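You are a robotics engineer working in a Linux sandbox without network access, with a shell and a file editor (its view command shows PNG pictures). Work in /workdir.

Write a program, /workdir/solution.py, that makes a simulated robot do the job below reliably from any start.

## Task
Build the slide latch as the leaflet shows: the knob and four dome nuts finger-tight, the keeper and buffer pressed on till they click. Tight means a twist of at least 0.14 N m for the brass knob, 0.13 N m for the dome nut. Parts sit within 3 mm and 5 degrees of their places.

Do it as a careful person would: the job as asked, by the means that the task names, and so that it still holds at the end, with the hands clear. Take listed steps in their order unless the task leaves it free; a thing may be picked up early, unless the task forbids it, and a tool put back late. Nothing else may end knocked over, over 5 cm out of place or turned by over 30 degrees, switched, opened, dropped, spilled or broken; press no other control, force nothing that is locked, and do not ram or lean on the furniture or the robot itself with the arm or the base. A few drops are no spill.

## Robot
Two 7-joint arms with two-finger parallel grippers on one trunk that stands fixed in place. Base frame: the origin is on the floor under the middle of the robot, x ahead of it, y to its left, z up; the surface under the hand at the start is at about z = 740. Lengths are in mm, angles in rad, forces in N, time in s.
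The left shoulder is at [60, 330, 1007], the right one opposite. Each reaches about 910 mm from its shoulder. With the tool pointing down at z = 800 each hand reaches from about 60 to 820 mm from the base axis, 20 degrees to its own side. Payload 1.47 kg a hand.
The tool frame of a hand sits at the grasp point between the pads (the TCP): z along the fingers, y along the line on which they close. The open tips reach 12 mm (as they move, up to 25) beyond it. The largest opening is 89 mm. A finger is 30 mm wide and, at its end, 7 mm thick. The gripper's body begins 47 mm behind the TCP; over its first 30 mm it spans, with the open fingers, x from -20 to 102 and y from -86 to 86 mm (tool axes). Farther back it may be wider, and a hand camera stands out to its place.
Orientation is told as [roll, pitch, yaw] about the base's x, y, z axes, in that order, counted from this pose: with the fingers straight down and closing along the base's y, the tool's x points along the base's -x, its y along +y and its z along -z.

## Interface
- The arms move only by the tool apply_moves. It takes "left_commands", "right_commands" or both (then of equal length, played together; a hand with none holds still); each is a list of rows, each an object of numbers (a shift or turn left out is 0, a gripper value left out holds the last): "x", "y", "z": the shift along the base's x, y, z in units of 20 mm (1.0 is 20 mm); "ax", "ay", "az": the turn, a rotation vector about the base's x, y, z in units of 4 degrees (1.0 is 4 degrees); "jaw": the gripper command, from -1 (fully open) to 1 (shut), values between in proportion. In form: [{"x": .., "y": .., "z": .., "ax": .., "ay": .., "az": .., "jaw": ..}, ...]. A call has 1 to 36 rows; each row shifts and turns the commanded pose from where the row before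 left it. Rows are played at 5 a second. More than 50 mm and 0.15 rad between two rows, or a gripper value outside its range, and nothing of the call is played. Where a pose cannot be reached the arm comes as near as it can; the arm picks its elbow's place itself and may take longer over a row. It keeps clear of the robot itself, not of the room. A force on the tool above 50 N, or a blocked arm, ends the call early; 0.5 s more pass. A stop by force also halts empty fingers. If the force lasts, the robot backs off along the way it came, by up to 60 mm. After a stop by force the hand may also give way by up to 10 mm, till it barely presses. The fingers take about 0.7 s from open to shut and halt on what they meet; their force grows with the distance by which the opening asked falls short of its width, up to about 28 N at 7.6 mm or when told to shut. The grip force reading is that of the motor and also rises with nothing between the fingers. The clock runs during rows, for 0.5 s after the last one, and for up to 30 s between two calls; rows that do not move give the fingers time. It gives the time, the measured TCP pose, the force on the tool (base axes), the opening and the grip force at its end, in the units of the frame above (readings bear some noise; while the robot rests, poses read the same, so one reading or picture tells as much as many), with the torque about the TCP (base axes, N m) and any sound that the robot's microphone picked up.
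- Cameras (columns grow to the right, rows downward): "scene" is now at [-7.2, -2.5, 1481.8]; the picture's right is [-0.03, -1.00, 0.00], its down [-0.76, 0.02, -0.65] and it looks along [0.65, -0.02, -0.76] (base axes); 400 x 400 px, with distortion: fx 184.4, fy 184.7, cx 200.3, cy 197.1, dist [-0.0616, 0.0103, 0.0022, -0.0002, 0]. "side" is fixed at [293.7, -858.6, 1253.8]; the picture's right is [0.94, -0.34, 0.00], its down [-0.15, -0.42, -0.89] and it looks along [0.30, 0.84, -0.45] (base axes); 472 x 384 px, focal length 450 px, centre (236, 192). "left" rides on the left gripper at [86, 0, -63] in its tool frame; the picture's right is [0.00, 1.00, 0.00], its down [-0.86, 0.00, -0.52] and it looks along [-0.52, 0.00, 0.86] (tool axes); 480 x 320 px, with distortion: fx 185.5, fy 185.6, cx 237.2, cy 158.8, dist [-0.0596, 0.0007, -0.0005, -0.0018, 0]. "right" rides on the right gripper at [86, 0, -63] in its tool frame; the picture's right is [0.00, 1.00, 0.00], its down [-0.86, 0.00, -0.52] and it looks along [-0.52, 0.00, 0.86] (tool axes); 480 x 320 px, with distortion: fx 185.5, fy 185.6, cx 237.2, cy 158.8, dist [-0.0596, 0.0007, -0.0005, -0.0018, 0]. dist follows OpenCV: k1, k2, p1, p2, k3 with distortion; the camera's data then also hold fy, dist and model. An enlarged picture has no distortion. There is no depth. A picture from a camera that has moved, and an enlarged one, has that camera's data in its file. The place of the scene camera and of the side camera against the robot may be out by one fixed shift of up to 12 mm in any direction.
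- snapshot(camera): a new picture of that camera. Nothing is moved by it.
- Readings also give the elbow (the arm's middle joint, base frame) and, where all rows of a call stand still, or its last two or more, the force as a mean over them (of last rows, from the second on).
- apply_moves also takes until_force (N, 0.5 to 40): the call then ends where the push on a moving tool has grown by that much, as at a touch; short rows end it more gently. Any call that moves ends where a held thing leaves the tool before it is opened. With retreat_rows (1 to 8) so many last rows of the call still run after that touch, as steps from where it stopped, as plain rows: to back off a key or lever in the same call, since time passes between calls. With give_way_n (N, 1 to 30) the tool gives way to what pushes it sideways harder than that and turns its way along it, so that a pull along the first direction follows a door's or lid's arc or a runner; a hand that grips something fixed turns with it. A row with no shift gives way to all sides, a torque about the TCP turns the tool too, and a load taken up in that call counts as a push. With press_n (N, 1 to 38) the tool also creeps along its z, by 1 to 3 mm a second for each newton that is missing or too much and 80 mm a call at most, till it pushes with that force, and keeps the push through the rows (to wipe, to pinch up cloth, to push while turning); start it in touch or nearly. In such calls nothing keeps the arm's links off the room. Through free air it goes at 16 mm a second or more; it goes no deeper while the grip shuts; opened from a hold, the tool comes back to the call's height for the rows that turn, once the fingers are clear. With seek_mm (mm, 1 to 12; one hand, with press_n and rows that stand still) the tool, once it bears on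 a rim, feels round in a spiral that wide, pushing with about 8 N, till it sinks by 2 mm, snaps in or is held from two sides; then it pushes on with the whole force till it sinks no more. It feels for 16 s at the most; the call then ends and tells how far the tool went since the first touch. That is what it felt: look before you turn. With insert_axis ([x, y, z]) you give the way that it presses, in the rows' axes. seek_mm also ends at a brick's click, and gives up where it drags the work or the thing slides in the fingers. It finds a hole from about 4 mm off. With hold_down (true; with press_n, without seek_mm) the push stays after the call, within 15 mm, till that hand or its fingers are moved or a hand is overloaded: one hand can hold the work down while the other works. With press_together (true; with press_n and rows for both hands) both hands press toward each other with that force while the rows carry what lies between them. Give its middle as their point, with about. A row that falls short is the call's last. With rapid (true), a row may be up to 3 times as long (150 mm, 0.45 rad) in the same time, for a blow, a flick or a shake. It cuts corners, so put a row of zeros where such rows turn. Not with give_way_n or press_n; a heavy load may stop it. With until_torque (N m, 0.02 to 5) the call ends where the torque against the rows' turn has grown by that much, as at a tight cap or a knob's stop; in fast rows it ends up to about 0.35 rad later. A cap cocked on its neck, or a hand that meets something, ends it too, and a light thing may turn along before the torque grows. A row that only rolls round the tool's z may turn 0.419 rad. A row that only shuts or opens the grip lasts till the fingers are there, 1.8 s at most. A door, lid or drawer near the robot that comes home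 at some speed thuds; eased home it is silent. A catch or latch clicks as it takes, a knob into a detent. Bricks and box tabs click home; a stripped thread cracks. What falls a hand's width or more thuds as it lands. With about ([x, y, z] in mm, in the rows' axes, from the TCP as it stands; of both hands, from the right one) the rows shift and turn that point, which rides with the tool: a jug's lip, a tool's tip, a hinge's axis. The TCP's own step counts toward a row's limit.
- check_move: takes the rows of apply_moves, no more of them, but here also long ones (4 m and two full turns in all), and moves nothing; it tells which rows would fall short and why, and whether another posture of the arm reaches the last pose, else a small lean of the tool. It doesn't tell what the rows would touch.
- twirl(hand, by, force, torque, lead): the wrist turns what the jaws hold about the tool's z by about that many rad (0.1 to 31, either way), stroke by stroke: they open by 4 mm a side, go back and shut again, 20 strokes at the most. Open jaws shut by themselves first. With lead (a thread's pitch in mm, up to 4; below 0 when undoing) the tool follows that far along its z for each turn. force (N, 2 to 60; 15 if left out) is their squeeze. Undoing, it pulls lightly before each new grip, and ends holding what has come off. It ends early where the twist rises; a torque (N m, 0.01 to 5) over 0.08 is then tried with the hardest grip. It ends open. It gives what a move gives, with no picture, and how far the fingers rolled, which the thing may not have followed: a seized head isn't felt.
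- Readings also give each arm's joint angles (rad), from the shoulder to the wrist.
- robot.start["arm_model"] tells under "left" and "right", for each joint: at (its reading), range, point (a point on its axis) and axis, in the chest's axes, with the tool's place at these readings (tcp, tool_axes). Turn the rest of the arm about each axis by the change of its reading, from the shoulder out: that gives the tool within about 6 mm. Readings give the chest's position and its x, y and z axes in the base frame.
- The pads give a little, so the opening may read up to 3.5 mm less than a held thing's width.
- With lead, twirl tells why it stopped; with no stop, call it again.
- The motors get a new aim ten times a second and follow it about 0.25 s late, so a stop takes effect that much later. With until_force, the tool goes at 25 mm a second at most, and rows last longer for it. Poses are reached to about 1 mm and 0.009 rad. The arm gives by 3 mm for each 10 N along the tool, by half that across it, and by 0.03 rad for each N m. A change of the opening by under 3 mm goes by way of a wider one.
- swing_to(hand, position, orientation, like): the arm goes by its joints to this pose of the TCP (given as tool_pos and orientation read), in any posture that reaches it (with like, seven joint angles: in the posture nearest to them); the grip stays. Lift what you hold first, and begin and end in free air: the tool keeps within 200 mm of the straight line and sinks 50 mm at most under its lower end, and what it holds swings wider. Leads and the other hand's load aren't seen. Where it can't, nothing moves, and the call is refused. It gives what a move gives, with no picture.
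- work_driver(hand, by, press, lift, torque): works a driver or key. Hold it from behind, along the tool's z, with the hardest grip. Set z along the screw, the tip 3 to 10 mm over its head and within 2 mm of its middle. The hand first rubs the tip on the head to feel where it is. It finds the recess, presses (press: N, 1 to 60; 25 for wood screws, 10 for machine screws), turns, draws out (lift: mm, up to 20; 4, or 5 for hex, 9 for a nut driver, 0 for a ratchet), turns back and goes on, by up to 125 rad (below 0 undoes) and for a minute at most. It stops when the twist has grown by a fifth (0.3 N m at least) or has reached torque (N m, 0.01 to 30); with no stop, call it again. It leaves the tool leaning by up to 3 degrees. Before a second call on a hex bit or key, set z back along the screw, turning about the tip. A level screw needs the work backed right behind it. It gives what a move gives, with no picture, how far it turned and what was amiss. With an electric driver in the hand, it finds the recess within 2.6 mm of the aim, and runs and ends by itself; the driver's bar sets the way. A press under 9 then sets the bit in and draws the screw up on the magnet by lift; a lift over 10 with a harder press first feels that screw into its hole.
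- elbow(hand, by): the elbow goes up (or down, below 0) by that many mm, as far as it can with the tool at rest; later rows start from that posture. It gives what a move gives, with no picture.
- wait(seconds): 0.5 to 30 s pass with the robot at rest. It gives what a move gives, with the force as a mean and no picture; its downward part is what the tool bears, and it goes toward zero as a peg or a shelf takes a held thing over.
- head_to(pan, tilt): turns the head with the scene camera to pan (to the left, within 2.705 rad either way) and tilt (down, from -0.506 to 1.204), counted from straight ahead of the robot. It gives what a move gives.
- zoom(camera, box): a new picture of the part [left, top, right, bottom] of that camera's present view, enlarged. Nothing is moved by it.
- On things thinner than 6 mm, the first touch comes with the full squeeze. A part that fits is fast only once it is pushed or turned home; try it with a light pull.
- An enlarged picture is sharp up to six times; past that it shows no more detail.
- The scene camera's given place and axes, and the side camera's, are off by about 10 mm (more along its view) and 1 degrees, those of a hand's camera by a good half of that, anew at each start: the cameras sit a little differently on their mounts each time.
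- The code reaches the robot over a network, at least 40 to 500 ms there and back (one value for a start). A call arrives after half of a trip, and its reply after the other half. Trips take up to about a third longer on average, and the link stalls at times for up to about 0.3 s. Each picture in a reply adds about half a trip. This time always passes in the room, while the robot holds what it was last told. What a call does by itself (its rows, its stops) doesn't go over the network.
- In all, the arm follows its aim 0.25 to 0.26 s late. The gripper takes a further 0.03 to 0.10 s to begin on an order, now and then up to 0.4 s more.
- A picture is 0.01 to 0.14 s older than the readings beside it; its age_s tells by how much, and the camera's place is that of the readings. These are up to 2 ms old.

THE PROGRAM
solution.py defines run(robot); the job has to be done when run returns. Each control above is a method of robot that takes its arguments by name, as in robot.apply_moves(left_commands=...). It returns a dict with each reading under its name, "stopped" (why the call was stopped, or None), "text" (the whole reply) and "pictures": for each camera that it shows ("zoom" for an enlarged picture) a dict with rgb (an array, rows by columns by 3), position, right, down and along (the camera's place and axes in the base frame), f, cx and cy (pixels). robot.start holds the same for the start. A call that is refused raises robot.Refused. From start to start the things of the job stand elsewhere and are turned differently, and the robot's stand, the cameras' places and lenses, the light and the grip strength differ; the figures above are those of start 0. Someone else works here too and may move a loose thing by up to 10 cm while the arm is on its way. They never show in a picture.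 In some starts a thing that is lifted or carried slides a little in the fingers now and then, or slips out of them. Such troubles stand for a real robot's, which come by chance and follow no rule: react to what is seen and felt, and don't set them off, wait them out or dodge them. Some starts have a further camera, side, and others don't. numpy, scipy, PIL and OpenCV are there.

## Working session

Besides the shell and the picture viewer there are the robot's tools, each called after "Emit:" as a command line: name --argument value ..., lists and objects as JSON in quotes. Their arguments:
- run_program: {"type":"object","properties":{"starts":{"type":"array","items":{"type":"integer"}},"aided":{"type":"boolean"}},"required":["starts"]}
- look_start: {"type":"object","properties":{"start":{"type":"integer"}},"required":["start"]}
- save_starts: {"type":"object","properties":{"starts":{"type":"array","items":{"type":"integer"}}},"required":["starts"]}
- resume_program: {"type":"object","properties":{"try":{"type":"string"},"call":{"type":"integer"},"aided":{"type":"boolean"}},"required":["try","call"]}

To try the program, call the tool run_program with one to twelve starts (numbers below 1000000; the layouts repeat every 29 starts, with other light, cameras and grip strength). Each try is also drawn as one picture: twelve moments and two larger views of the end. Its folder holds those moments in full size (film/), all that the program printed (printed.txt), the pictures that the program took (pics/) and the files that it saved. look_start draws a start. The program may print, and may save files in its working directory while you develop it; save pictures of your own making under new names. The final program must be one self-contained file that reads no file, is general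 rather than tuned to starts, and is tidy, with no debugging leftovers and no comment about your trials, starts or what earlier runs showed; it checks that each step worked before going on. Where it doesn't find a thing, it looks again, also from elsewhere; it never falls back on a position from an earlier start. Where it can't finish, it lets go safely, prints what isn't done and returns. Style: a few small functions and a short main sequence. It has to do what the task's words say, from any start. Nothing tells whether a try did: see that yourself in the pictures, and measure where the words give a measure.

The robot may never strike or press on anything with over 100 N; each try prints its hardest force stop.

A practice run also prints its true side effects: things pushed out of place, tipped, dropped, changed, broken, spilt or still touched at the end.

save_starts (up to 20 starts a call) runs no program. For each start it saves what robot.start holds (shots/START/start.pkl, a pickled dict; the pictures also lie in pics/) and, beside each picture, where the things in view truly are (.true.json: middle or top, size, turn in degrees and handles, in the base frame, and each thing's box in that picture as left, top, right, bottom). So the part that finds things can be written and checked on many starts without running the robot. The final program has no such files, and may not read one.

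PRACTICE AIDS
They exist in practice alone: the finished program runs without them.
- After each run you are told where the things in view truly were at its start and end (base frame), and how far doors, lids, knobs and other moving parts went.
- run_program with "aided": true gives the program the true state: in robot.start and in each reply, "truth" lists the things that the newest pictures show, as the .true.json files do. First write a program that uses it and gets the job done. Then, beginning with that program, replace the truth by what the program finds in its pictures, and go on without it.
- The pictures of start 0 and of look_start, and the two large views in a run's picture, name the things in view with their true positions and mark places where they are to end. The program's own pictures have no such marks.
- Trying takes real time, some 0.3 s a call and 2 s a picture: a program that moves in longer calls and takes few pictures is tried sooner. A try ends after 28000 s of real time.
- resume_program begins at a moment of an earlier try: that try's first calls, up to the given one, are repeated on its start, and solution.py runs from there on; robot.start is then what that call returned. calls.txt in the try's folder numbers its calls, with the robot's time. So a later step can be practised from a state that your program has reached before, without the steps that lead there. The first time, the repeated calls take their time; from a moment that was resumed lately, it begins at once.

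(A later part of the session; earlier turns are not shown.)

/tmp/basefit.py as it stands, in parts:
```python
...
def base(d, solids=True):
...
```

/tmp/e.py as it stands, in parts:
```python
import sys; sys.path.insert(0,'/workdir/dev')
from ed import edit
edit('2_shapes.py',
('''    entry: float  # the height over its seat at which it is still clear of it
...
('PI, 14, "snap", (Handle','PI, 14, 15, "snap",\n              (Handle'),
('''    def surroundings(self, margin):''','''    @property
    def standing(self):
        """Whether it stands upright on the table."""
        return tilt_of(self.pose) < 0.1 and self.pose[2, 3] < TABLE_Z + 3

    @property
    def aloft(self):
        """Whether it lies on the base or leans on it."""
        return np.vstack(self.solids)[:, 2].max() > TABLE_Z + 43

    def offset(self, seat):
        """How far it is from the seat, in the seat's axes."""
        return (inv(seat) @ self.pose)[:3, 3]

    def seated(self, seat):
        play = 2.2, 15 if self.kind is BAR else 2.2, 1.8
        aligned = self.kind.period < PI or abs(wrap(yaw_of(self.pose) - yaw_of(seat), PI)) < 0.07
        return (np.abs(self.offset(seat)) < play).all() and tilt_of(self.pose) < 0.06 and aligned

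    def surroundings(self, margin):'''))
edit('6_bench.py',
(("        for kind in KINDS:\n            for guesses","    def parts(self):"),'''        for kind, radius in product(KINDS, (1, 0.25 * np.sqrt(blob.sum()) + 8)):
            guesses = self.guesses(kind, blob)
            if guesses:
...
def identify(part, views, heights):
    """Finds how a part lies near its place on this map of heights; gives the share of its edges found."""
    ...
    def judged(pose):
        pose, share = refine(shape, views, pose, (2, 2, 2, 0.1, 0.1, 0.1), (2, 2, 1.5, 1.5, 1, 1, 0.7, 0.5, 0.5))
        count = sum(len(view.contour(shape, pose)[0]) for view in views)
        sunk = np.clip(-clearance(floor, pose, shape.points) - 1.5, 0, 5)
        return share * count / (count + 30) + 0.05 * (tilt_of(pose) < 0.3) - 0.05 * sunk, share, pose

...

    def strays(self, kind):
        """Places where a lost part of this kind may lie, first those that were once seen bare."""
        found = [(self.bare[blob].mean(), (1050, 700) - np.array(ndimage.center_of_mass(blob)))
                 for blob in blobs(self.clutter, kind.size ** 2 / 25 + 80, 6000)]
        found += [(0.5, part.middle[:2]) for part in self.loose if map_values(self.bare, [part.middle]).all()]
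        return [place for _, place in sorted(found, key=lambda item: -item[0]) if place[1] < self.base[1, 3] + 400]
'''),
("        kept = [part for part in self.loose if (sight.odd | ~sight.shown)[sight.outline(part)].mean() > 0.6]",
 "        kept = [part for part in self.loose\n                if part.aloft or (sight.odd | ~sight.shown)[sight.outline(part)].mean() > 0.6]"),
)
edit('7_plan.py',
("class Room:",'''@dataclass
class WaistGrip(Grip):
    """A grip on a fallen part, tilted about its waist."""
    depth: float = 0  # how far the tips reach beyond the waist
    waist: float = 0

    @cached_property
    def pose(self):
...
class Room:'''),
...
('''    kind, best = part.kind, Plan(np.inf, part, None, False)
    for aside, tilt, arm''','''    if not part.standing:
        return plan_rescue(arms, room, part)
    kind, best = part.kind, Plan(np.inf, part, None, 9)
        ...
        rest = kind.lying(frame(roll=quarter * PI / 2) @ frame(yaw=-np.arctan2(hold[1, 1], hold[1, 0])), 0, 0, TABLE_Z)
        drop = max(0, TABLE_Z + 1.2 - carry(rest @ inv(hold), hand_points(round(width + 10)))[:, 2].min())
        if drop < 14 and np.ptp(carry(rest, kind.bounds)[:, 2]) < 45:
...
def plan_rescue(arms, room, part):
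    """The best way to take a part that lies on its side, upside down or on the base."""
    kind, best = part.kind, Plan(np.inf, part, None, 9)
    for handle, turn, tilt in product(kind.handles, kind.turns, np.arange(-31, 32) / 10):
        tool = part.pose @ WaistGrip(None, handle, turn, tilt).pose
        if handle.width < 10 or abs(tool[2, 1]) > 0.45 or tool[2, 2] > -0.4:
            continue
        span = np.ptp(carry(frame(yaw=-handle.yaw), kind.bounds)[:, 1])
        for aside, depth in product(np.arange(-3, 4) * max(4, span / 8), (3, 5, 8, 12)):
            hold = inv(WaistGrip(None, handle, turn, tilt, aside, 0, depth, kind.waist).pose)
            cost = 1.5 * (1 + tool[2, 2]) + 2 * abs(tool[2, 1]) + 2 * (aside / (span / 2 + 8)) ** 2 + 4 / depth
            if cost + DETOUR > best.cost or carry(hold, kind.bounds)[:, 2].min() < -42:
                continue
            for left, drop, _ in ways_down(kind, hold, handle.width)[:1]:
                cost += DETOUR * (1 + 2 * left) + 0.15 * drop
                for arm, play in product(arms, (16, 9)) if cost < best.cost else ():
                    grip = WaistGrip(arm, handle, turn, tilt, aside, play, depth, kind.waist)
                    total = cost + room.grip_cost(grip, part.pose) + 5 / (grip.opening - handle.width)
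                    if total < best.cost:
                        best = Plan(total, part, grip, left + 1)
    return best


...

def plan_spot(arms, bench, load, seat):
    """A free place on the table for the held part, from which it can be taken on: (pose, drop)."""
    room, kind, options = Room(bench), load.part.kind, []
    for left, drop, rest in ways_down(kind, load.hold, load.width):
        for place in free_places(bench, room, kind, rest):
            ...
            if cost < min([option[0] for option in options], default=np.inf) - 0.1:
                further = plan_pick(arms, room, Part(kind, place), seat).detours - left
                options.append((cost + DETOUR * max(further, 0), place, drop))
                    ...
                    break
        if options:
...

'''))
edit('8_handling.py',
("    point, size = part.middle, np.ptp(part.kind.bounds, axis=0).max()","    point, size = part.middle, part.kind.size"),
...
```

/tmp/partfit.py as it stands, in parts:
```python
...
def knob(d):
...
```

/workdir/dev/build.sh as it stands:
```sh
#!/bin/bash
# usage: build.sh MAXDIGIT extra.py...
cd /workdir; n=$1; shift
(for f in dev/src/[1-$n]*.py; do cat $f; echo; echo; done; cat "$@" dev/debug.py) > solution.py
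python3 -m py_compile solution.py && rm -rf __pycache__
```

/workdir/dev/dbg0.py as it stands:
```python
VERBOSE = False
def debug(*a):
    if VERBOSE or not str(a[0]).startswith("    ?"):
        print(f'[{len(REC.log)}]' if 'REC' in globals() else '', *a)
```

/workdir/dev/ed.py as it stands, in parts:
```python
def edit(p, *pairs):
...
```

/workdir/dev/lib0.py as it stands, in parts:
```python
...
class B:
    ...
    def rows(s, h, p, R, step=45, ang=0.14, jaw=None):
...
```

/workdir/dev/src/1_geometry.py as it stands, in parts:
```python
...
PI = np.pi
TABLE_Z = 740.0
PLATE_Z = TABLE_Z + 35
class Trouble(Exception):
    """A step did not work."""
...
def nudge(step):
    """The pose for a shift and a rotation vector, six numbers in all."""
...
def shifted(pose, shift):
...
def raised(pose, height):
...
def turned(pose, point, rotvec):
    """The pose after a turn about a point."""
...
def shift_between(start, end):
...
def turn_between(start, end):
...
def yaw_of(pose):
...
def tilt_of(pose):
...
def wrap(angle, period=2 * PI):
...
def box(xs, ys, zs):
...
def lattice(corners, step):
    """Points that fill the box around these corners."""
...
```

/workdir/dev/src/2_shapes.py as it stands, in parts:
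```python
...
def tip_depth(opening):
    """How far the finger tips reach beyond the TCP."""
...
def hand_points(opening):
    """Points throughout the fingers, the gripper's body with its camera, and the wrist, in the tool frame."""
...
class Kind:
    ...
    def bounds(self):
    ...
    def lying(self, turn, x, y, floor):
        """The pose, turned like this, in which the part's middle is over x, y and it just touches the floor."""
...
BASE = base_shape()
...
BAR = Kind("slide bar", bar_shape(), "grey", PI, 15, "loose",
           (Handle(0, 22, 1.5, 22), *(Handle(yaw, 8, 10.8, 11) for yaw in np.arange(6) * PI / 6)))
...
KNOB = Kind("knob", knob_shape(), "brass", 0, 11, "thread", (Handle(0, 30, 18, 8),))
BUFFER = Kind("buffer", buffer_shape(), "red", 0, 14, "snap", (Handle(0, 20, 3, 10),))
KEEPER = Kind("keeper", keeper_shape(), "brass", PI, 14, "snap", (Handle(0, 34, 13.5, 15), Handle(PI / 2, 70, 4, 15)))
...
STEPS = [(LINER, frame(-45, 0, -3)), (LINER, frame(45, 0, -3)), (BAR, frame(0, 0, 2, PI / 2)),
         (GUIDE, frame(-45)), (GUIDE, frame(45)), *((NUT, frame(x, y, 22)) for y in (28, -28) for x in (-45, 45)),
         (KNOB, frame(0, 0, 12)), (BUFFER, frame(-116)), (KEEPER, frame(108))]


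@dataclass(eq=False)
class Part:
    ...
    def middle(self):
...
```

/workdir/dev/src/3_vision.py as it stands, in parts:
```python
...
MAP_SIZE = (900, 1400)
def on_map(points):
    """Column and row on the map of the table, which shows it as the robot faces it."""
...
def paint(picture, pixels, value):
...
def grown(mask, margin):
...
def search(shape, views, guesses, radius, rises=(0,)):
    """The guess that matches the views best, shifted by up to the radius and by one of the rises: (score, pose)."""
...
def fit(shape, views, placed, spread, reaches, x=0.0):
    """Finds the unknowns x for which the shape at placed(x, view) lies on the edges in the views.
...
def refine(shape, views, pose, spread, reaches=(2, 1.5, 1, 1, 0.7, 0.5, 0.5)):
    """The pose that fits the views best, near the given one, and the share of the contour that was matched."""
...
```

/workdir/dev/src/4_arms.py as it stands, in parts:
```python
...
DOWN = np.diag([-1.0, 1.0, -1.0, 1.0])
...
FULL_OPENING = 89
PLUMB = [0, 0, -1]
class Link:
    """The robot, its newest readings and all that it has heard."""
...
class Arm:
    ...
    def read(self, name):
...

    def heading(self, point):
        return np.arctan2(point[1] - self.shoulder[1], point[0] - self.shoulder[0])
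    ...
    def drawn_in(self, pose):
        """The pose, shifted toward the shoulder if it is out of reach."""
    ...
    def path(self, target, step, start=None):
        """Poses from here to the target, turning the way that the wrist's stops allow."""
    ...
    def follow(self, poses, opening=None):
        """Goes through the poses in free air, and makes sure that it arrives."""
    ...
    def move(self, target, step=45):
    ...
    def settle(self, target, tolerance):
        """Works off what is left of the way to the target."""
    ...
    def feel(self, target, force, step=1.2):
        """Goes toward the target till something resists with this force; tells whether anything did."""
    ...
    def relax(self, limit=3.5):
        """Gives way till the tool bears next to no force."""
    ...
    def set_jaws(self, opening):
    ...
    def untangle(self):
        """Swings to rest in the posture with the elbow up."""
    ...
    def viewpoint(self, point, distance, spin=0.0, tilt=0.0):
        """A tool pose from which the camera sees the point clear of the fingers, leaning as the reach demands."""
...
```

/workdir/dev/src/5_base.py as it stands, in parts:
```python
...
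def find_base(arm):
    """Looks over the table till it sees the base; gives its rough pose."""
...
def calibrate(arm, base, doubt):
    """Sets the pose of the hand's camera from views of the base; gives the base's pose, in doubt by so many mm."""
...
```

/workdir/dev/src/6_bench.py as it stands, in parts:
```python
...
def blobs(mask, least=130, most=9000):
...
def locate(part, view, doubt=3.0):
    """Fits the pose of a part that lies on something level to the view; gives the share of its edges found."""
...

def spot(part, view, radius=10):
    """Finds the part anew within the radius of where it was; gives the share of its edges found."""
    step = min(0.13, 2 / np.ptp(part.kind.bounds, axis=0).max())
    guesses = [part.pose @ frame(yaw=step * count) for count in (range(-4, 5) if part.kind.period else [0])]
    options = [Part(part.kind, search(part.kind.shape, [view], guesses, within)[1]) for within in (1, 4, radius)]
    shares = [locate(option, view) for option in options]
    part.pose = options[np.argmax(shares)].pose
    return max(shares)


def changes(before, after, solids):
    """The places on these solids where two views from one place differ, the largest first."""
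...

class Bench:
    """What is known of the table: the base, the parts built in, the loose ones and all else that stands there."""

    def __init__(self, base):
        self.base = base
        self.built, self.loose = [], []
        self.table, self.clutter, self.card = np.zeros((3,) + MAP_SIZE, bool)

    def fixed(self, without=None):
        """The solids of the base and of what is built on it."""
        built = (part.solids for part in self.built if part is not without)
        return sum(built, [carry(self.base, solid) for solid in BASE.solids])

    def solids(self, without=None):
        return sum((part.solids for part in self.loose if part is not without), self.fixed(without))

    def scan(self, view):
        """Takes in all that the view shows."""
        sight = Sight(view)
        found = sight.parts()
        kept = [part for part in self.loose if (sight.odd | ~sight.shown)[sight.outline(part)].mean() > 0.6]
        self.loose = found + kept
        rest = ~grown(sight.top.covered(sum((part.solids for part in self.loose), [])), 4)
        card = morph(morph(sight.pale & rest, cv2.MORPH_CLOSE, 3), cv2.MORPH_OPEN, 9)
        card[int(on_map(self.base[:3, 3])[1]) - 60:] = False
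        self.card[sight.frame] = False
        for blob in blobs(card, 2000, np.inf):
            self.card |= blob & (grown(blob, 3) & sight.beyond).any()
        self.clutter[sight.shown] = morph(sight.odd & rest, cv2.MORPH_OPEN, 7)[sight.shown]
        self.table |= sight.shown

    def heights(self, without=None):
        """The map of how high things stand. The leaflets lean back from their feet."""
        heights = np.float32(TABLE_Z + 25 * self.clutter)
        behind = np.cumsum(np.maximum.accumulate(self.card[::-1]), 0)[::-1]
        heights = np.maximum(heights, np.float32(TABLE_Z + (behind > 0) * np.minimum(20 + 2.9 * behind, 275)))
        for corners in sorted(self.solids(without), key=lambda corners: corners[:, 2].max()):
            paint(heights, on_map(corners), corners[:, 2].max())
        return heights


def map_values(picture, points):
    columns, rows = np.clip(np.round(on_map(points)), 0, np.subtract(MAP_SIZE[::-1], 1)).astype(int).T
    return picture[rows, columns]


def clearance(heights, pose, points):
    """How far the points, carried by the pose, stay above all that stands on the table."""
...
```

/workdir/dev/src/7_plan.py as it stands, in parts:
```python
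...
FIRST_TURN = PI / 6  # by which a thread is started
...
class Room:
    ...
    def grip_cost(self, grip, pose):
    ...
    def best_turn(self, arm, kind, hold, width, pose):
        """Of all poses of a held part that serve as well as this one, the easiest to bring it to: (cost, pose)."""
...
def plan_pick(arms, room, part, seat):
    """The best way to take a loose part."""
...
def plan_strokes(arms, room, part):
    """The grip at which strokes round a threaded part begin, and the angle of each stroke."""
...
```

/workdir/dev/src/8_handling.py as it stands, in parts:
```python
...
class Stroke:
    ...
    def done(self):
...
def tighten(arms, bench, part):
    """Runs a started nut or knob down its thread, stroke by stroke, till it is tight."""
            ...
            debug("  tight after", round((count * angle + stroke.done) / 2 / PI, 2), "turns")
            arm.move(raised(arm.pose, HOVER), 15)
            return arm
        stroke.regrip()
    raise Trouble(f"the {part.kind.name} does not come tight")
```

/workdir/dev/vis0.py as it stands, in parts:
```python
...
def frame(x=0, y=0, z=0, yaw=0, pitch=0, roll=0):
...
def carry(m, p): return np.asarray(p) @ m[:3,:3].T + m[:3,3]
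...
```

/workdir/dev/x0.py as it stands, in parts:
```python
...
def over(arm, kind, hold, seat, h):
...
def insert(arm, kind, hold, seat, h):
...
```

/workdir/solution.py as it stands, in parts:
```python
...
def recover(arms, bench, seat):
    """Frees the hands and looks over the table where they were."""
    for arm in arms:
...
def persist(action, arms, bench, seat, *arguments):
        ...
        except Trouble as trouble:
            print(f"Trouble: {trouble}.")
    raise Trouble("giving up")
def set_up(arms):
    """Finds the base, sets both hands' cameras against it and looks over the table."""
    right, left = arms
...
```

```bash
cd /workdir; cp -r dev/src dev/src_026; python3 /tmp/e.py && cat > /tmp/e2.py <<'E'
import sys; sys.path.insert(0,'/workdir/dev')
from ed import edit
edit('2_shapes.py',
(("    @property\n    def standing","    def surroundings"),'''    @property
    def upright(self):
        return tilt_of(self.pose) < 0.07

    @property
    def aloft(self):
        """Whether it lies on the base or leans on it."""
        return self.middle[2] > TABLE_Z + 24

    def covers(self, point, margin):
        return (np.abs(carry(inv(self.pose), point) - self.kind.bounds.mean(0))
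                < np.ptp(self.kind.bounds, axis=0) / 2 + margin).all()

    def offset(self, seat):
        """How far it is from the seat, in the seat's axes."""
        return (inv(seat) @ self.pose)[:3, 3]

    def seated(self, seat, height=1.8):
        play = 2.2, 8 if self.kind is BAR else 2.2, height
        aligned = self.kind.period < PI or abs(wrap(yaw_of(self.pose) - yaw_of(seat), PI)) < 0.07
        return self.upright and aligned and (np.abs(self.offset(seat)) < play).all()

'''),
("(KNOB, frame(0, 0, 12)), (BUFFER, frame(-116)), (KEEPER, frame(108))]\n","(KNOB, frame(0, 0, 12)), (BUFFER, frame(-116)), (KEEPER, frame(108))]\nBAR_STEP = 2\n"),
)
edit('6_bench.py',
(("def spot(","def changes("),'''def spot(part, view, radius=10):
    """Finds the part anew within the radius of where it was; gives the share of its edges found."""
    turns = min(0.13, 2 / part.kind.size) * np.arange(-4, 5) if part.kind.period or not part.upright else [0]
    guesses = [turned(part.pose, part.middle, (0, 0, turn)) for turn in turns]
    options = [Part(part.kind, search(part.kind.shape, [view], guesses, within)[1]) for within in (1, 4, radius)]
    shares = [locate(option, view) for option in options]
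    part.pose = options[np.argmax(shares)].pose
    return max(shares)


'''),
("0.05 * (tilt_of(pose) < 0.3) - 0.05 * sunk, share, pose","0.05 * (tilt_of(pose) < 0.3) - 0.05 * sunk, share - 0.1 * sunk, pose"),
(("class Bench:","    def scan("),'''class Bench:
    """What is known of the table: the base, the parts built in, the loose ones and all else that stands there."""

    def __init__(self, base):
        self.base = base
        self.built = {}  # by step
        self.loose = []
        self.unsure = set()  # the kinds of which a part may no longer stand upright
        self.picture = None  # of the base, before the present step
        self.table, self.clutter, self.card, self.bare = np.zeros((4,) + MAP_SIZE, bool)

    @property
    def todo(self):
        return [step for step in range(len(STEPS)) if step not in self.built]

    @property
    def wanted(self):
        return STEPS[self.todo[0]][0]

    def next_step(self, kind):
        return next(step for step in self.todo if STEPS[step][0] is kind)

    def seat(self, kind):
        """The next free seat for a part of this kind. The knob's goes along with the bar."""
        seat = self.base @ STEPS[self.next_step(kind)][1]
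        return seat @ frame(self.built[BAR_STEP].offset(seat)[0]) if kind is KNOB else seat

    def forget(self, part):
        self.loose = [other for other in self.loose if other is not part]

    def add(self, part):
        """Notes a loose part, in place of whatever was thought to lie there."""
        footprint = np.zeros(MAP_SIZE, np.uint8)
        paint(footprint, on_map(np.vstack(part.solids)), 1)
        self.clutter &= ~grown(footprint, 15)
        self.loose = [other for other in self.loose if other is not part and not part.covers(other.middle, 4)] + [part]

    def build_in(self, part):
        self.forget(part)
        self.built[self.next_step(part.kind)] = part
        self.picture = None

    def fixed(self, without=None):
        """The solids of the base and of what is built on it."""
        built = (part.solids for part in self.built.values() if part is not without)
        return sum(built, [carry(self.base, solid) for solid in BASE.solids])

    def solids(self, without=None):
        return sum((part.solids for part in self.loose if part is not without), self.fixed(without))

'''),
(("    def strays(","def map_values"),'''    def strays(self, kind):
        """Places where a lost part of this kind may lie, first those that were once seen bare."""
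        found = [(self.bare[blob].mean(), (1050, 700) - np.array(ndimage.center_of_mass(blob)))
                 for blob in blobs(self.clutter, kind.size ** 2 / 25 + 80, 6000)]
        found += [(0.5, part.middle[:2]) for part in self.loose if map_values(self.bare, [part.middle]).all()]
        return [place for _, place in sorted(found, key=lambda item: -item[0]) if place[1] < self.base[1, 3] + 400]

    def heights(self, without=None, clutter=25):
        """The map of how high things stand. The leaflets lean back from their feet."""
        heights = np.float32(TABLE_Z + clutter * self.clutter)
        behind = np.cumsum(np.maximum.accumulate(self.card[::-1]), 0)[::-1]
        heights = np.maximum(heights, np.float32(TABLE_Z + (behind > 0) * np.minimum(20 + 2.9 * behind, 275)))
        for corners in sorted(self.solids(without), key=lambda corners: corners[:, 2].max()):
            paint(heights, on_map(corners), corners[:, 2].max())
        return heights


'''),
)
edit('7_plan.py',
("    if not part.standing:\n","    if not part.upright:\n"),
("drop = max(0, TABLE_Z + 1.2","drop = max(-4, TABLE_Z + 1.2"),
("0.15 * drop","0.15 * max(drop, 0)"),
("def plan_spot(arms, bench, load, seat):","def plan_spot(arms, bench, load):"),
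("Part(kind, place), seat).detours","Part(kind, place), bench.seat(kind)).detours"),
)
E
python3 /tmp/e2.py
cat > dev/src/8_handling.py.new <<'E'
# ---------------------------------------------------------------- moving and looking about

def travel(arm, bench, target, opening=None):
    """Takes the hand and its load to the target, above all that stands in the way."""
    for other in arm.link.arms:
        if other is not arm:
            park(other, bench)
    points, gap, step = hand_points(round(opening or arm.opening)), 35, 35
    if arm.load:
        points, gap, step = np.vstack([points, carry(arm.load.hold, lattice(arm.load.part.kind.bounds, 6))]), 18, 20
    heights = Room(bench).wide
    poses = [arm.pose] + arm.path(target, step)
    needs = np.array([pose[2, 3] + max(0, gap - clearance(heights, pose, points)) for pose in poses])
    apart = np.abs(np.arange(len(poses)) - np.arange(len(poses))[:, None])
    levels = (needs - 0.8 * step * np.maximum(apart - 1, 0)).max(1)
    way = [raised(pose, level - pose[2, 3]) for pose, level in zip(poses, levels)]
    down = [raised(target, height) for height in np.arange(0, levels[-1] - target[2, 3], 0.8 * step)[::-1]]
    arm.follow([arm.drawn_in(pose) for pose in arm.path(way[0], step) + way[1:] + down], opening)


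def park(arm, bench):
    if not arm.parked:
        travel(arm, bench, arm.rest)
    if arm.tangled:
        arm.untangle()


def nearest(arms, y):
    """The arm on this side of the table, in a posture fit for work."""
    return min(arms, key=lambda arm: abs(y - arm.shoulder[1]))


def hover(arms, bench, x, y, z):
    """Brings a hand's camera to this place, looking down; gives the arm."""
    arm, pose = nearest(arms, y), frame(yaw=PI, pitch=0.35) @ DOWN
    pose[:3, 3] = (x, y, z) - (pose @ arm.mount)[:3, 3]
    if arm.tangled:
        park(arm, bench)
    travel(arm, bench, pose, 60)
    return arm, pose


def look_down(arms, bench, x, y, height=340):
    """Scans the table around a place from above."""
    arm, _ = hover(arms, bench, x, y, TABLE_Z + height)
    bench.scan(arm.look(carry(arm.pose @ arm.mount, box((-70, 70), (-80, 20), (100,))), bench.fixed()))


def survey(arms, bench, columns, rows, height):
    for index, column in enumerate(columns):
        for row in rows[::(-1) ** index]:
            look_down(arms, bench, bench.base[0, 3] + row, bench.base[1, 3] + column, height)
    debug("survey", [(part.kind.name, *part.pose[:2, 3].round().astype(int).tolist()) for part in bench.loose])


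def overview(arms, bench):
    """A picture of the whole base, always from the same place."""
    arm, pose = hover(arms, bench, *raised(bench.base, 240)[:3, 3])
    arm.settle(pose, 1)
    return arm.look(carry(bench.base, box((-160, 160), (-70, 70), (0,))))


def look_around(arms, bench, part):
    """Close views of a part's place from three sides."""
    point, size = part.middle, part.kind.size
    arm, heights = nearest(arms, point[1]), Room(bench).wide
    around = point + box(*[(-0.5 * size - 18, 0.5 * size + 18)] * 2, (0,))
    others = [other for other in bench.loose if other is not part and norm(other.middle - point) > 15]
    views = []
    for spin in (-1.7, 0, 1.7):
        poses = (arm.viewpoint(point, distance + size / 3, spin, -0.1) for distance in (150, 190, 240, 300))
        pose = next((pose for pose in poses if clearance(heights, pose, hand_points(FULL_OPENING)) > 20), None)
        if pose is not None:
            travel(arm, bench, pose, FULL_OPENING)
            views.append(arm.look(around, sum((other.solids for other in others), bench.fixed())))
    return views


def examine(arms, bench, part):
    """Looks closely how a part lies near its place, and notes that; tells whether it is there."""
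    views = look_around(arms, bench, part)
    bench.forget(part)
    share = identify(part, views, bench.heights(clutter=0, loose=False)) if views else 0
    debug("  examined", part.kind.name, round(share, 2), part.middle, "tilt", round(np.degrees(tilt_of(part.pose))))
    if share < 0.62:
        return False
    if tilt_of(part.pose) < 0.1 and part.pose[2, 3] < TABLE_Z + 2:
        part.pose = frame(*part.pose[:2, 3], TABLE_Z, yaw_of(part.pose))
    bench.add(part)
    return True


def find(arms, bench, kind):
    """The loose part of this kind to take next. If none is known, it looks at what else lies about, then all over."""
    def cost(part):
        return plan_pick(arms, Room(bench, part), part, bench.seat(kind)).cost

    for wide in (False, True):
        if wide:
            survey(arms, bench, (-260, -100, 60, 220, 380), (110, -50, -210), 290)
        for part in sorted((part for part in bench.loose if part.kind is kind), key=cost):
            if kind not in bench.unsure or examine(arms, bench, part):
                return part
        for x, y in bench.strays(kind):
            part = Part(kind, kind.lying(frame(), x, y, TABLE_Z))
            if examine(arms, bench, part):
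                return part
    raise Trouble(f"no {kind.name} is to be seen")


# ---------------------------------------------------------------- taking and leaving parts

HOVER = 40


@dataclass
class Load:
    """A part in a hand, and its pose in the tool frame."""
    arm: Arm
    part: Part
    hold: np.ndarray
    width: float
    share: float  # how much of its edges showed when it was taken

    @property
    def pose(self):
        return self.arm.pose @ self.hold

    @property
    def held(self):
        return abs(self.arm.opening - self.width) < 3

    def tool_for(self, pose):
        return pose @ inv(self.hold)

    def check(self):
        if not self.held:
            raise Trouble(f"the {self.part.kind.name} has left the fingers")

    def look(self, bench):
        """Looks whether the part has slid between the pads."""
        kind = self.part.kind
        view = self.arm.look(Part(kind, self.pose).surroundings(10), bench.solids())
        self.check()
        tool, pivot = self.arm.pose, frame(z=tip_depth(self.width) - 4)

        def slid(x):
            return pivot @ nudge(x) @ inv(pivot) @ self.hold

        options = []
        for drop in (0, 2.5, 5):
            start = np.array([0, 0, drop, 0, 0, 0])
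            x, share = fit(kind.shape, [view], lambda x, _: tool @ slid(start + x), (0.2, 0.2, 1, 0.003, 0.03, 0.003),
                           (1.5, 1, 1, 0.7, 0.5, 0.5))
            options.append((share - 0.06 * (drop > 0) - 0.01 * drop, slid(start + x)))
        share, hold = max(options, key=lambda option: option[0])
        debug("  in hand", round(share, 2), round(self.share, 2), (hold - self.hold)[:3, 3], 1000 * turn_between(self.hold, hold))
        if share < min(0.5, 0.7 * self.share):
            raise Trouble(f"the {kind.name} sits askew in the fingers")
        self.hold = hold

    def bring(self, bench, pose, height):
        """Carries the part to this height over the pose, or one that looks the same; gives that pose."""
        room = Room(bench)
        for _ in range(3):
            cost, pose = room.best_turn(self.arm, self.part.kind, self.hold, self.width, pose)
            if cost == np.inf:
                break
            hold = self.hold
            travel(self.arm, bench, self.tool_for(raised(pose, height)))
            self.look(bench)
            if norm(shift_between(hold, self.hold)) < 1.5 and norm(turn_between(hold, self.hold)) < 0.04:
                return pose
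        raise Trouble(f"the {self.part.kind.name} cannot be put down as it is held")

    def comes_free(self):
        """Lifts the part gently off whatever it lies on; tells whether it came."""
        return not holds(self.arm, 9) and not self.arm.feel(raised(self.arm.pose, 28), 9, 3)

    def release(self, bench, pose=None):
        """Lets go, and notes that the part now lies at this pose, or else where it was held."""
        self.arm.relax()
        self.part.pose = self.pose if pose is None else pose
        bench.add(self.part)
        self.arm.set_jaws(self.width + 10)
        self.arm.load = None
        self.arm.move(raised(self.arm.pose, HOVER), 15)


def holds(arm, force=5):
    """Tries a light pull."""
    arm.relax(1.5)
    start = arm.pose
    stopped = arm.feel(raised(start, 8), force, 0.6)
    debug("  pull", stopped, shift_between(start, arm.pose), arm.read("contact_force"), arm.link.sounds[-2:])
    return stopped or shift_between(start, arm.pose)[2] < 3.5


def approach(arms, bench, part):
    """Brings a hand over the part and looks till the part is seen twice in one place; gives the plan."""
    kind, room = part.kind, Room(bench, part)
    plan = plan_pick(arms, room, part, bench.seat(kind))
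    for looks in range(5):
        if plan.cost == np.inf:
            raise Trouble(f"no hand can get at the {kind.name}")
        arm, before = plan.grip.arm, part.pose
        if arm.tangled and not looks:
            park(arm, bench)
        travel(arm, bench, raised(part.pose @ plan.grip.pose, HOVER), plan.grip.opening)
        if not part.upright:
            return plan
        share = spot(part, arm.look(part.surroundings(14), bench.solids(part)))
        debug("  spot", kind.name, arm.side, part.pose[:2, 3], round(share, 2), (part.pose - before)[:2, 3], round(yaw_of(inv(before) @ part.pose), 2), 'tilt', plan.grip.tilt, 'cost', round(plan.cost, 1))
        if share < 0.5:
            bench.forget(part)
            raise Trouble(f"the {kind.name} is not where it was")
        if room.grip_cost(plan.grip, part.pose) > room.grip_cost(plan.grip, before) + 0.5:
            plan = plan_pick(arms, room, part, bench.seat(kind))
        elif looks and norm(shift_between(before, part.pose)) < 1.5:
            return plan
    raise Trouble(f"the {kind.name} does not lie still")


def close_on(arm, target):
    """Lowers the open hand from just above the target, and shuts it there."""
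    arm.settle(raised(target, min(HOVER, arm.pose[2, 3] - target[2, 3])), 1.2)
    if arm.feel(raised(target, 2), 5, 3):
        raise Trouble("something is in the fingers' way")
    arm.settle(target, 0.8)
    arm.set_jaws(0)


def take(bench, part, grip):
    """Takes the part, from just above it."""
    arm, share = grip.arm, 0.0
    close_on(arm, part.pose @ grip.pose)
    debug("  closed", arm.opening, grip.handle.width, round(grip.tilt, 2), round(tilt_of(arm.pose @ DOWN), 2))
    if abs(arm.opening - grip.handle.width) > 2.5:
        raise Trouble(f"the fingers missed the {part.kind.name}")
    if part.upright:
        share = spot(part, arm.look(part.surroundings(10), bench.solids(part)), 8)
        debug("  taken", arm.opening, arm.read("finger_force"), round(share, 2), (inv(arm.pose) @ part.pose - inv(grip.pose))[:3, 3])
        if share < 0.5:
            raise Trouble(f"the {part.kind.name} is not between the pads as it should be")
    bench.forget(part)
    arm.load = Load(arm, part, inv(arm.pose) @ part.pose, arm.opening, share)
    return arm.load


def set_aside(arms, bench, load):
    """Sets the part down on a free place of the table, as near to upright as its grip allows."""
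    place, drop = plan_spot(arms, bench, load)
    debug("  aside", place[:2, 3], round(drop, 1), "tilt", round(np.degrees(tilt_of(place))), "hand", round(tilt_of(load.tool_for(place) @ DOWN), 2))
    travel(load.arm, bench, load.tool_for(raised(place, drop + 16)))
    load.check()
    load.arm.feel(load.tool_for(raised(place, drop)), 4)
    load.release(bench, place)


# ---------------------------------------------------------------- joining

def lower(load, seat, force=5):
    """Lowers the part till it meets something; gives its height over the seat."""
    load.arm.feel(raised(load.arm.pose, seat[2, 3] - load.pose[2, 3] - 2 - force / 3), force, 1)
    load.check()
    debug("  lower", force, (load.pose - seat)[:3, 3], load.arm.read("contact_force"), load.arm.link.sounds[-1:])
    return load.pose[2, 3] - seat[2, 3]


def seek(load):
    """Feels round for the hole, with the part bearing on its rim."""
    reply = load.arm.play([load.arm.pose], press_n=9, seek_mm=3, insert_axis=PLUMB)
    debug("  seek", reply)
    load.arm.relax()


def drop_in(load, seat):
    if lower(load, seat) < 1.3:
        return True
    seek(load)
    return lower(load, seat) < 1.6


def start_thread(load, seat):
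    lower(load, seat, 4)
    turns = [turned(load.arm.pose, load.pose[:3, 3], (0, 0, -turn)) for turn in np.linspace(0, FIRST_TURN, 6)]
    load.arm.play(turns, press_n=4, insert_axis=PLUMB)
    debug("  turned", (load.pose - seat)[:3, 3], load.arm.read("contact_force"))
    return holds(load.arm)


def click_in(load, seat):
    sounds = load.arm.link.sounds
    for force in (5, 9, 12, 15):
        if "snap" not in sounds[-1:] and lower(load, seat, force) > 3 and force == 12:
            seek(load)
    return holds(load.arm) and "snap" in sounds[-1:]


JOINTS = {"loose": drop_in, "thread": start_thread, "snap": click_in}


def join(bench, load):
    """Puts the part on its seat and lets go."""
    kind, arm = load.part.kind, load.arm
    arm.link.sounds.clear()
    for _ in range(3):
        seat = load.bring(bench, bench.seat(kind), kind.entry + 8)
        arm.move(load.tool_for(raised(seat, kind.entry)), 5)
        arm.settle(load.tool_for(raised(seat, kind.entry)), 0.6)
        if JOINTS[kind.joint](load, seat):
            load.release(bench, frame(*seat[:3, 3], yaw_of(load.pose)))
            return
        arm.move(raised(arm.pose, kind.entry + 8), 5)
    raise Trouble(f"the {kind.name} does not go onto its seat")


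E
sed -n '/^# -* screwing/,$p' dev/src/8_handling.py >> dev/src/8_handling.py.new; mv dev/src/8_handling.py.new dev/src/8_handling.py
cat > dev/src/9_main.py <<'E'
# ---------------------------------------------------------------- the job

ROUNDS = 12  # the most that one step may take


def in_place(arms, bench, part):
    """Looks whether a liner or the bar is still where it was put, and notes how far the bar has slid."""
    arm, seen = nearest(arms, part.middle[1]), Part(part.kind, part.pose)
    travel(arm, bench, arm.viewpoint(part.middle, 170))
    share = spot(seen, arm.look(part.surroundings(15), bench.solids(part)), 25)
    aside, along, _ = seen.offset(part.pose)
    debug("  in place", part.kind.name, round(share, 2), seen.offset(part.pose))
    if share < 0.5 or abs(aside) > 2.5:
        return False
    if part.kind is BAR:
        part.pose = part.pose @ frame(0, along)
    return True


def centre_bar(arms, bench, knob):
    """Slides the bar by its knob to the middle of its way."""
    for _ in range(4):
        if not in_place(arms, bench, bench.built[BAR_STEP]):
            raise Trouble("the slide bar is not to be seen")
        knob.pose = bench.seat(KNOB)
        gap = shift_between(knob.pose, bench.base) * (1, 1, 0)
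        if norm(gap) < 1.2:
            return
        grip, _ = plan_strokes(arms, Room(bench, knob), knob)
        travel(grip.arm, bench, raised(knob.pose @ grip.pose, HOVER), grip.opening)
        close_on(grip.arm, knob.pose @ grip.pose)
        grip.arm.feel(shifted(grip.arm.pose, gap), 15, 0.5)
        Load(grip.arm, knob, inv(grip.pose), grip.handle.width, 0).release(bench)
    raise Trouble("the slide bar does not go to the middle")


def confirm(arms, bench, part):
    """Makes sure that the part is on its seat, and counts its step as done."""
    seat, arm = bench.seat(part.kind), min(arms, key=lambda arm: arm.parked)
    view = arm.look(part.surroundings(10), bench.solids(part))
    pose, share = refine(part.kind.shape, [view], part.pose, (1, 1, 1, 0.01, 0.01, 0.03))
    debug("  seen", round(share, 2), (pose - part.pose)[:3, 3], 1000 * turn_between(part.pose, pose))
    if not (share > 0.6 and Part(part.kind, pose).seated(seat) or examine(arms, bench, part) and part.seated(seat)):
        raise Trouble(f"the {part.kind.name} is not on its seat")
    bench.build_in(part)


def review(arms, bench):
    """Compares the base with its picture from before the step, and finds out what has changed."""
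    view = overview(arms, bench)
    bench.picture = bench.picture or view
    places = changes(bench.picture, view, bench.fixed())
    debug("  changes", np.round(places))
    for part in [part for part in bench.loose if part.aloft]:
        examine(arms, bench, part)
    for x, y, z in places[:3]:
        if not any(part.covers((x, y, z), 25) for part in bench.loose):
            examine(arms, bench, Part(bench.wanted, bench.wanted.lying(frame(), x, y, PLATE_Z)))
    if places and bench.todo[0] <= BAR_STEP + 1 and not any(part.aloft for part in bench.loose):
        for step in [BAR_STEP] if BAR_STEP in bench.built else list(bench.built):
            if not in_place(arms, bench, bench.built[step]):
                bench.unsure.add(STEPS[step][0])
                examine(arms, bench, bench.built.pop(step))


def advance(arms, bench):
    """Takes what lies on the base, or else the next part, and fits it if its grip suits; if not, sets it aside."""
    kind = bench.wanted
    if kind is KNOB:
        in_place(arms, bench, bench.built[BAR_STEP])
    aloft = [part for part in bench.loose if part.aloft]
    part = max(aloft, key=lambda part: part.middle[2]) if aloft else find(arms, bench, kind)
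    if part.kind is kind and kind.joint == "loose" and part.seated(bench.seat(kind)):
        return bench.build_in(part)
    plan = approach(arms, bench, part)
    load = take(bench, part, plan.grip)
    if part.aloft and not load.comes_free():
        load.release(bench, part.pose)
        if not part.seated(bench.seat(part.kind), part.kind.entry):
            raise Trouble(f"the {part.kind.name} is stuck")
        part.pose = frame(*bench.seat(kind)[:3, 3], yaw_of(part.pose))
    elif plan.detours or part.kind is not kind:
        return set_aside(arms, bench, load)
    else:
        join(bench, load)
    if kind.joint == "thread":
        tighten(arms, bench, part)
    if kind is KNOB:
        centre_bar(arms, bench, part)
    confirm(arms, bench, part)


def let_go(arms, bench):
    """Sets down what a hand still holds, and opens the hands."""
    for arm in arms:
        arm.relax()
        if arm.load and arm.load.held:
            if arm.load.comes_free():
                set_aside(arms, bench, arm.load)
            else:
                arm.load.release(bench)
        elif not arm.parked:
            arm.load = None
            arm.set_jaws(min(arm.opening + 10, FULL_OPENING))


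def recover(arms, bench):
    """Frees the hands and looks over the table where they were."""
    places = [arm.pose[:2, 3] for arm in arms if not arm.parked]
    bench.unsure.add(bench.wanted)
    let_go(arms, bench)
    for x, y in places:
        look_down(arms, bench, x, y, 300)


def assemble(arms, bench):
    """Goes through the steps; after a trouble it looks afresh how things lie, and goes on from there."""
    rounds, troubled = [0] * len(STEPS), False
    while bench.todo:
        rounds[bench.todo[0]] += 1
        if max(rounds) > ROUNDS:
            raise Trouble(f"the {bench.wanted.name} could not be fitted")
        debug("STEP", bench.todo[0], bench.wanted.name, "round", rounds[bench.todo[0]], "t", arms[0].link.state["clock"])
        try:
            if troubled:
                recover(arms, bench)
            review(arms, bench)
            advance(arms, bench)
            troubled = False
        except Trouble as trouble:
            print(f"Trouble: {trouble}.")
            troubled = True


def set_up(arms):
    """Finds the base, sets both hands' cameras against it and looks over the table."""
    right, left = arms
    left.move(left.rest)
    bench = Bench(calibrate(right, find_base(right), 10))
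    park(right, bench)
    calibrate(left, bench.base, 0.05)
    debug("base", bench.base[:3, 3], 1000 * (yaw_of(bench.base) + PI / 2))
    survey(arms, bench, (270, 50, -170), (60, -160), 340)
    return bench


def run(robot):
    arms, bench = Link(robot).arms, None
    try:
        bench = set_up(arms)
        try:
            assemble(arms, bench)
        finally:
            let_go(arms, bench)
            for arm in arms:
                park(arm, bench)
    except Trouble as trouble:
        todo = bench.todo if bench else range(len(STEPS))
        print(f"Stopped, since {trouble}. Not fitted: {', '.join(STEPS[step][0].name for step in todo) or 'nothing'}.")
E
python3 - <<'E'
import sys; sys.path.insert(0,'/workdir/dev')
from ed import edit
edit('4_arms.py',("    def heading(self, point):",'''    @property
    def parked(self):
        return norm(shift_between(self.pose, self.rest)) < 30

    def heading(self, point):'''))
edit('6_bench.py',
('''    def heights(self, without=None, clutter=25):
        """The map of how high things stand. The leaflets lean back from their feet."""
        heights = np.float32(TABLE_Z + clutter * self.clutter)
        behind = np.cumsum(np.maximum.accumulate(self.card[::-1]), 0)[::-1]
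        heights = np.maximum(heights, np.float32(TABLE_Z + (behind > 0) * np.minimum(20 + 2.9 * behind, 275)))
        for corners in sorted(self.solids(without), key=lambda corners: corners[:, 2].max()):
            paint(heights, on_map(corners), corners[:, 2].max())
        return heights
''','''    def heights(self, without=None):
        """The map of how high things stand. The leaflets lean back from their feet."""
        behind = np.cumsum(np.maximum.accumulate(self.card[::-1]), 0)[::-1]
        others = np.maximum(25 * self.clutter, (behind > 0) * np.minimum(20 + 2.9 * behind, 275))
        return np.maximum(np.float32(TABLE_Z + others), relief(self.solids(without)))


def relief(solids):
    """The map of how high these solids stand."""
    heights = np.full(MAP_SIZE, TABLE_Z, np.float32)
    for corners in sorted(solids, key=lambda corners: corners[:, 2].max()):
        paint(heights, on_map(corners), corners[:, 2].max())
    return heights
'''))
edit('8_handling.py',("bench.heights(clutter=0, loose=False)","relief(bench.fixed())"),
('''    """The arm on this side of the table, in a posture fit for work."""
''',''),('"""Brings a hand\'s camera to this place, looking down; gives the arm."""','"""Brings a hand\'s camera to this place, looking down; gives the arm and the pose meant for it."""'),
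("            arm.move(raised(arm.pose, HOVER), 15)\n            return arm\n","            arm.move(raised(arm.pose, HOVER), 15)\n            return\n"))
E
dev/build.sh 9 dev/dbg0.py && echo ok; python3 - <<'E'
import pickle
s,log=pickle.load(open('/workdir/runs/026_start29/log.pkl','rb'))
print(s['arm_model']['right']['range'], s['arm_model']['left']['range'])
for n,k,r in log:
    if not isinstance(r,str) and r.get('stopped') and 'left the' in r['stopped']: print(r['text']); break
print([r for n,k,r in log if n=='zoom'][-1].get('truth')[:2])
E
cat dev/t_plan.py
```

```text
ok
[[-3.05433, 3.05433], [-2.02458, 2.05949], [-3.05433, 3.05433], [-0.05236, 3.15905], [-3.05433, 3.05433], [-1.65806, 3.10669], [-3.05433, 3.05433]] [[-3.05433, 3.05433], [-2.02458, 2.05949], [-3.05433, 3.05433], [-0.05236, 3.15905], [-3.05433, 3.05433], [-1.65806, 3.10669], [-3.05433, 3.05433]]
clock: 448.8
left_tool_pos: [340.2, 480.3, 986.3]
left_orientation: [0.004, 0.004, 3.138]
left_contact_force: [0.0, -0.2, -0.3]
left_ft_torque: [-0.04, 0.06, 0.01]
left_width: 33.5
left_finger_force: 0.0
left_joint angles: [-0.01, -0.595, -0.405, 2.478, -0.232, 1.227, -0.276]
left_elbow: [-65.8, 347.5, 1279.2]
right_tool_pos: [526.2, -275.8, 803.8]
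right_orientation: [-0.002, 0.063, -2.728]
right_contact_force: [0.1, 0.8, -0.3]
right_ft_torque: [-0.11, 0.03, -0.04]
right_width: 0.0
right_finger_force: 21.9
right_joint angles: [0.005, 0.229, 0.101, 2.299, -0.002, 0.555, -0.307]
right_elbow: [177.3, -324.7, 1282.1]
right joints allow a turn about the tool's z of: [4.014, -3.491]
chest position: [0.3, 0.6, 1007.1]
chest axes: [[1.0, 0.0002, -0.0004], [-0.0002, 1.0, -0.0005], [0.0004, 0.0005, 1.0]]
head pan, tilt: [-0.108, 0.881]
stopped in row 9 (right hand): the held thing left the tool; the commanded pose is now the measured one
[{'name': 'nylon liner', 'centre': [675.0, -35.0, 780.0], 'size': [24.0, 31.0, 16.0], 'yaw': 89.0, 'tilt': 0, 'foot_top_z': [772.0, 788.0]}, {'name': 'bolt guide', 'centre': [675.0, -125.0, 786.0], 'size': [24.0, 80.0, 22.0], 'yaw': -90.0, 'tilt': 0, 'foot_top_z': [775.0, 797.0]}]
import sys,time,json,glob; sys.path.insert(0,'/workdir/dev')
from load import *
exec(source(9)); exec(open('/workdir/dev/dbg0.py').read())
class Fake: start={}
arms=Link(Fake()).arms
for run in ('006_start0','006_start3','006_start7','006_start9'):
    V,truth,b=views(run,View)
    base=frame(b[0],b[1],PLATE_Z,-PI/2); B=Bench(base)
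    for side in ('right','left'):
        vs=V['cal',side]; sp=np.r_[6,6,6,.015,.015,.015]
        placed=lambda x,view: view.camera@inv(view.camera@nudge(x))@base
        marks=[(v,v.contour(BASE,sight_base(v,base)[0])) for v in vs]
        x=least_squares(lambda x:np.concatenate([x/sp]+[(v.pixels(p[::20],placed(x,v))-q[::20]).ravel() for v,(p,q,_) in marks]),0*sp,x_scale=sp,loss='soft_l1').x
        x,sh=fit(BASE,vs,placed,sp,(1,.7,.5,.5),x)
        for v in V['survey',side]:
            v.camera=v.camera@nudge(x); v.screens+=B.solids(); B.scan(v)
    if run=='006_start7': B.loose.append(Part(BAR,frame(814,-107,740,np.radians(13)))); B.clutter[:]=0; B.card[:]=0
    print(run,b)
    for kind,seat in STEPS:
        seat=base@seat; t=time.time()
        ps=[plan_pick(arms,Room(B,p),p,seat) for p in B.loose if p.kind is kind]
        if not ps: print('  none',kind.name); continue
        p=min(ps,key=lambda p:p.cost); g=p.grip; B.loose.remove(p.part)
        s=f"  {kind.name} {p.part.pose[:2,3].round()} {g.arm.side} tilt {g.tilt} open {g.opening} cost {p.cost:.1f} direct {p.direct} {time.time()-t:.1f}s"
        if not p.direct:
            t=time.time(); s+=f" spot {plan_spot(arms,B,Load(g.arm,p.part,inv(g.pose),g.handle.width,1),seat)[:2,3]} {time.time()-t:.1f}s"
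        part=Part(kind,seat); B.built.append(part)
        if kind.joint=='thread':
            t=time.time(); g,a=plan_strokes(arms,Room(B,part),part); s+=f" strokes {g.arm.side} {g.tilt} {np.degrees(a):.0f} {time.time()-t:.1f}s"
        print(s)
```

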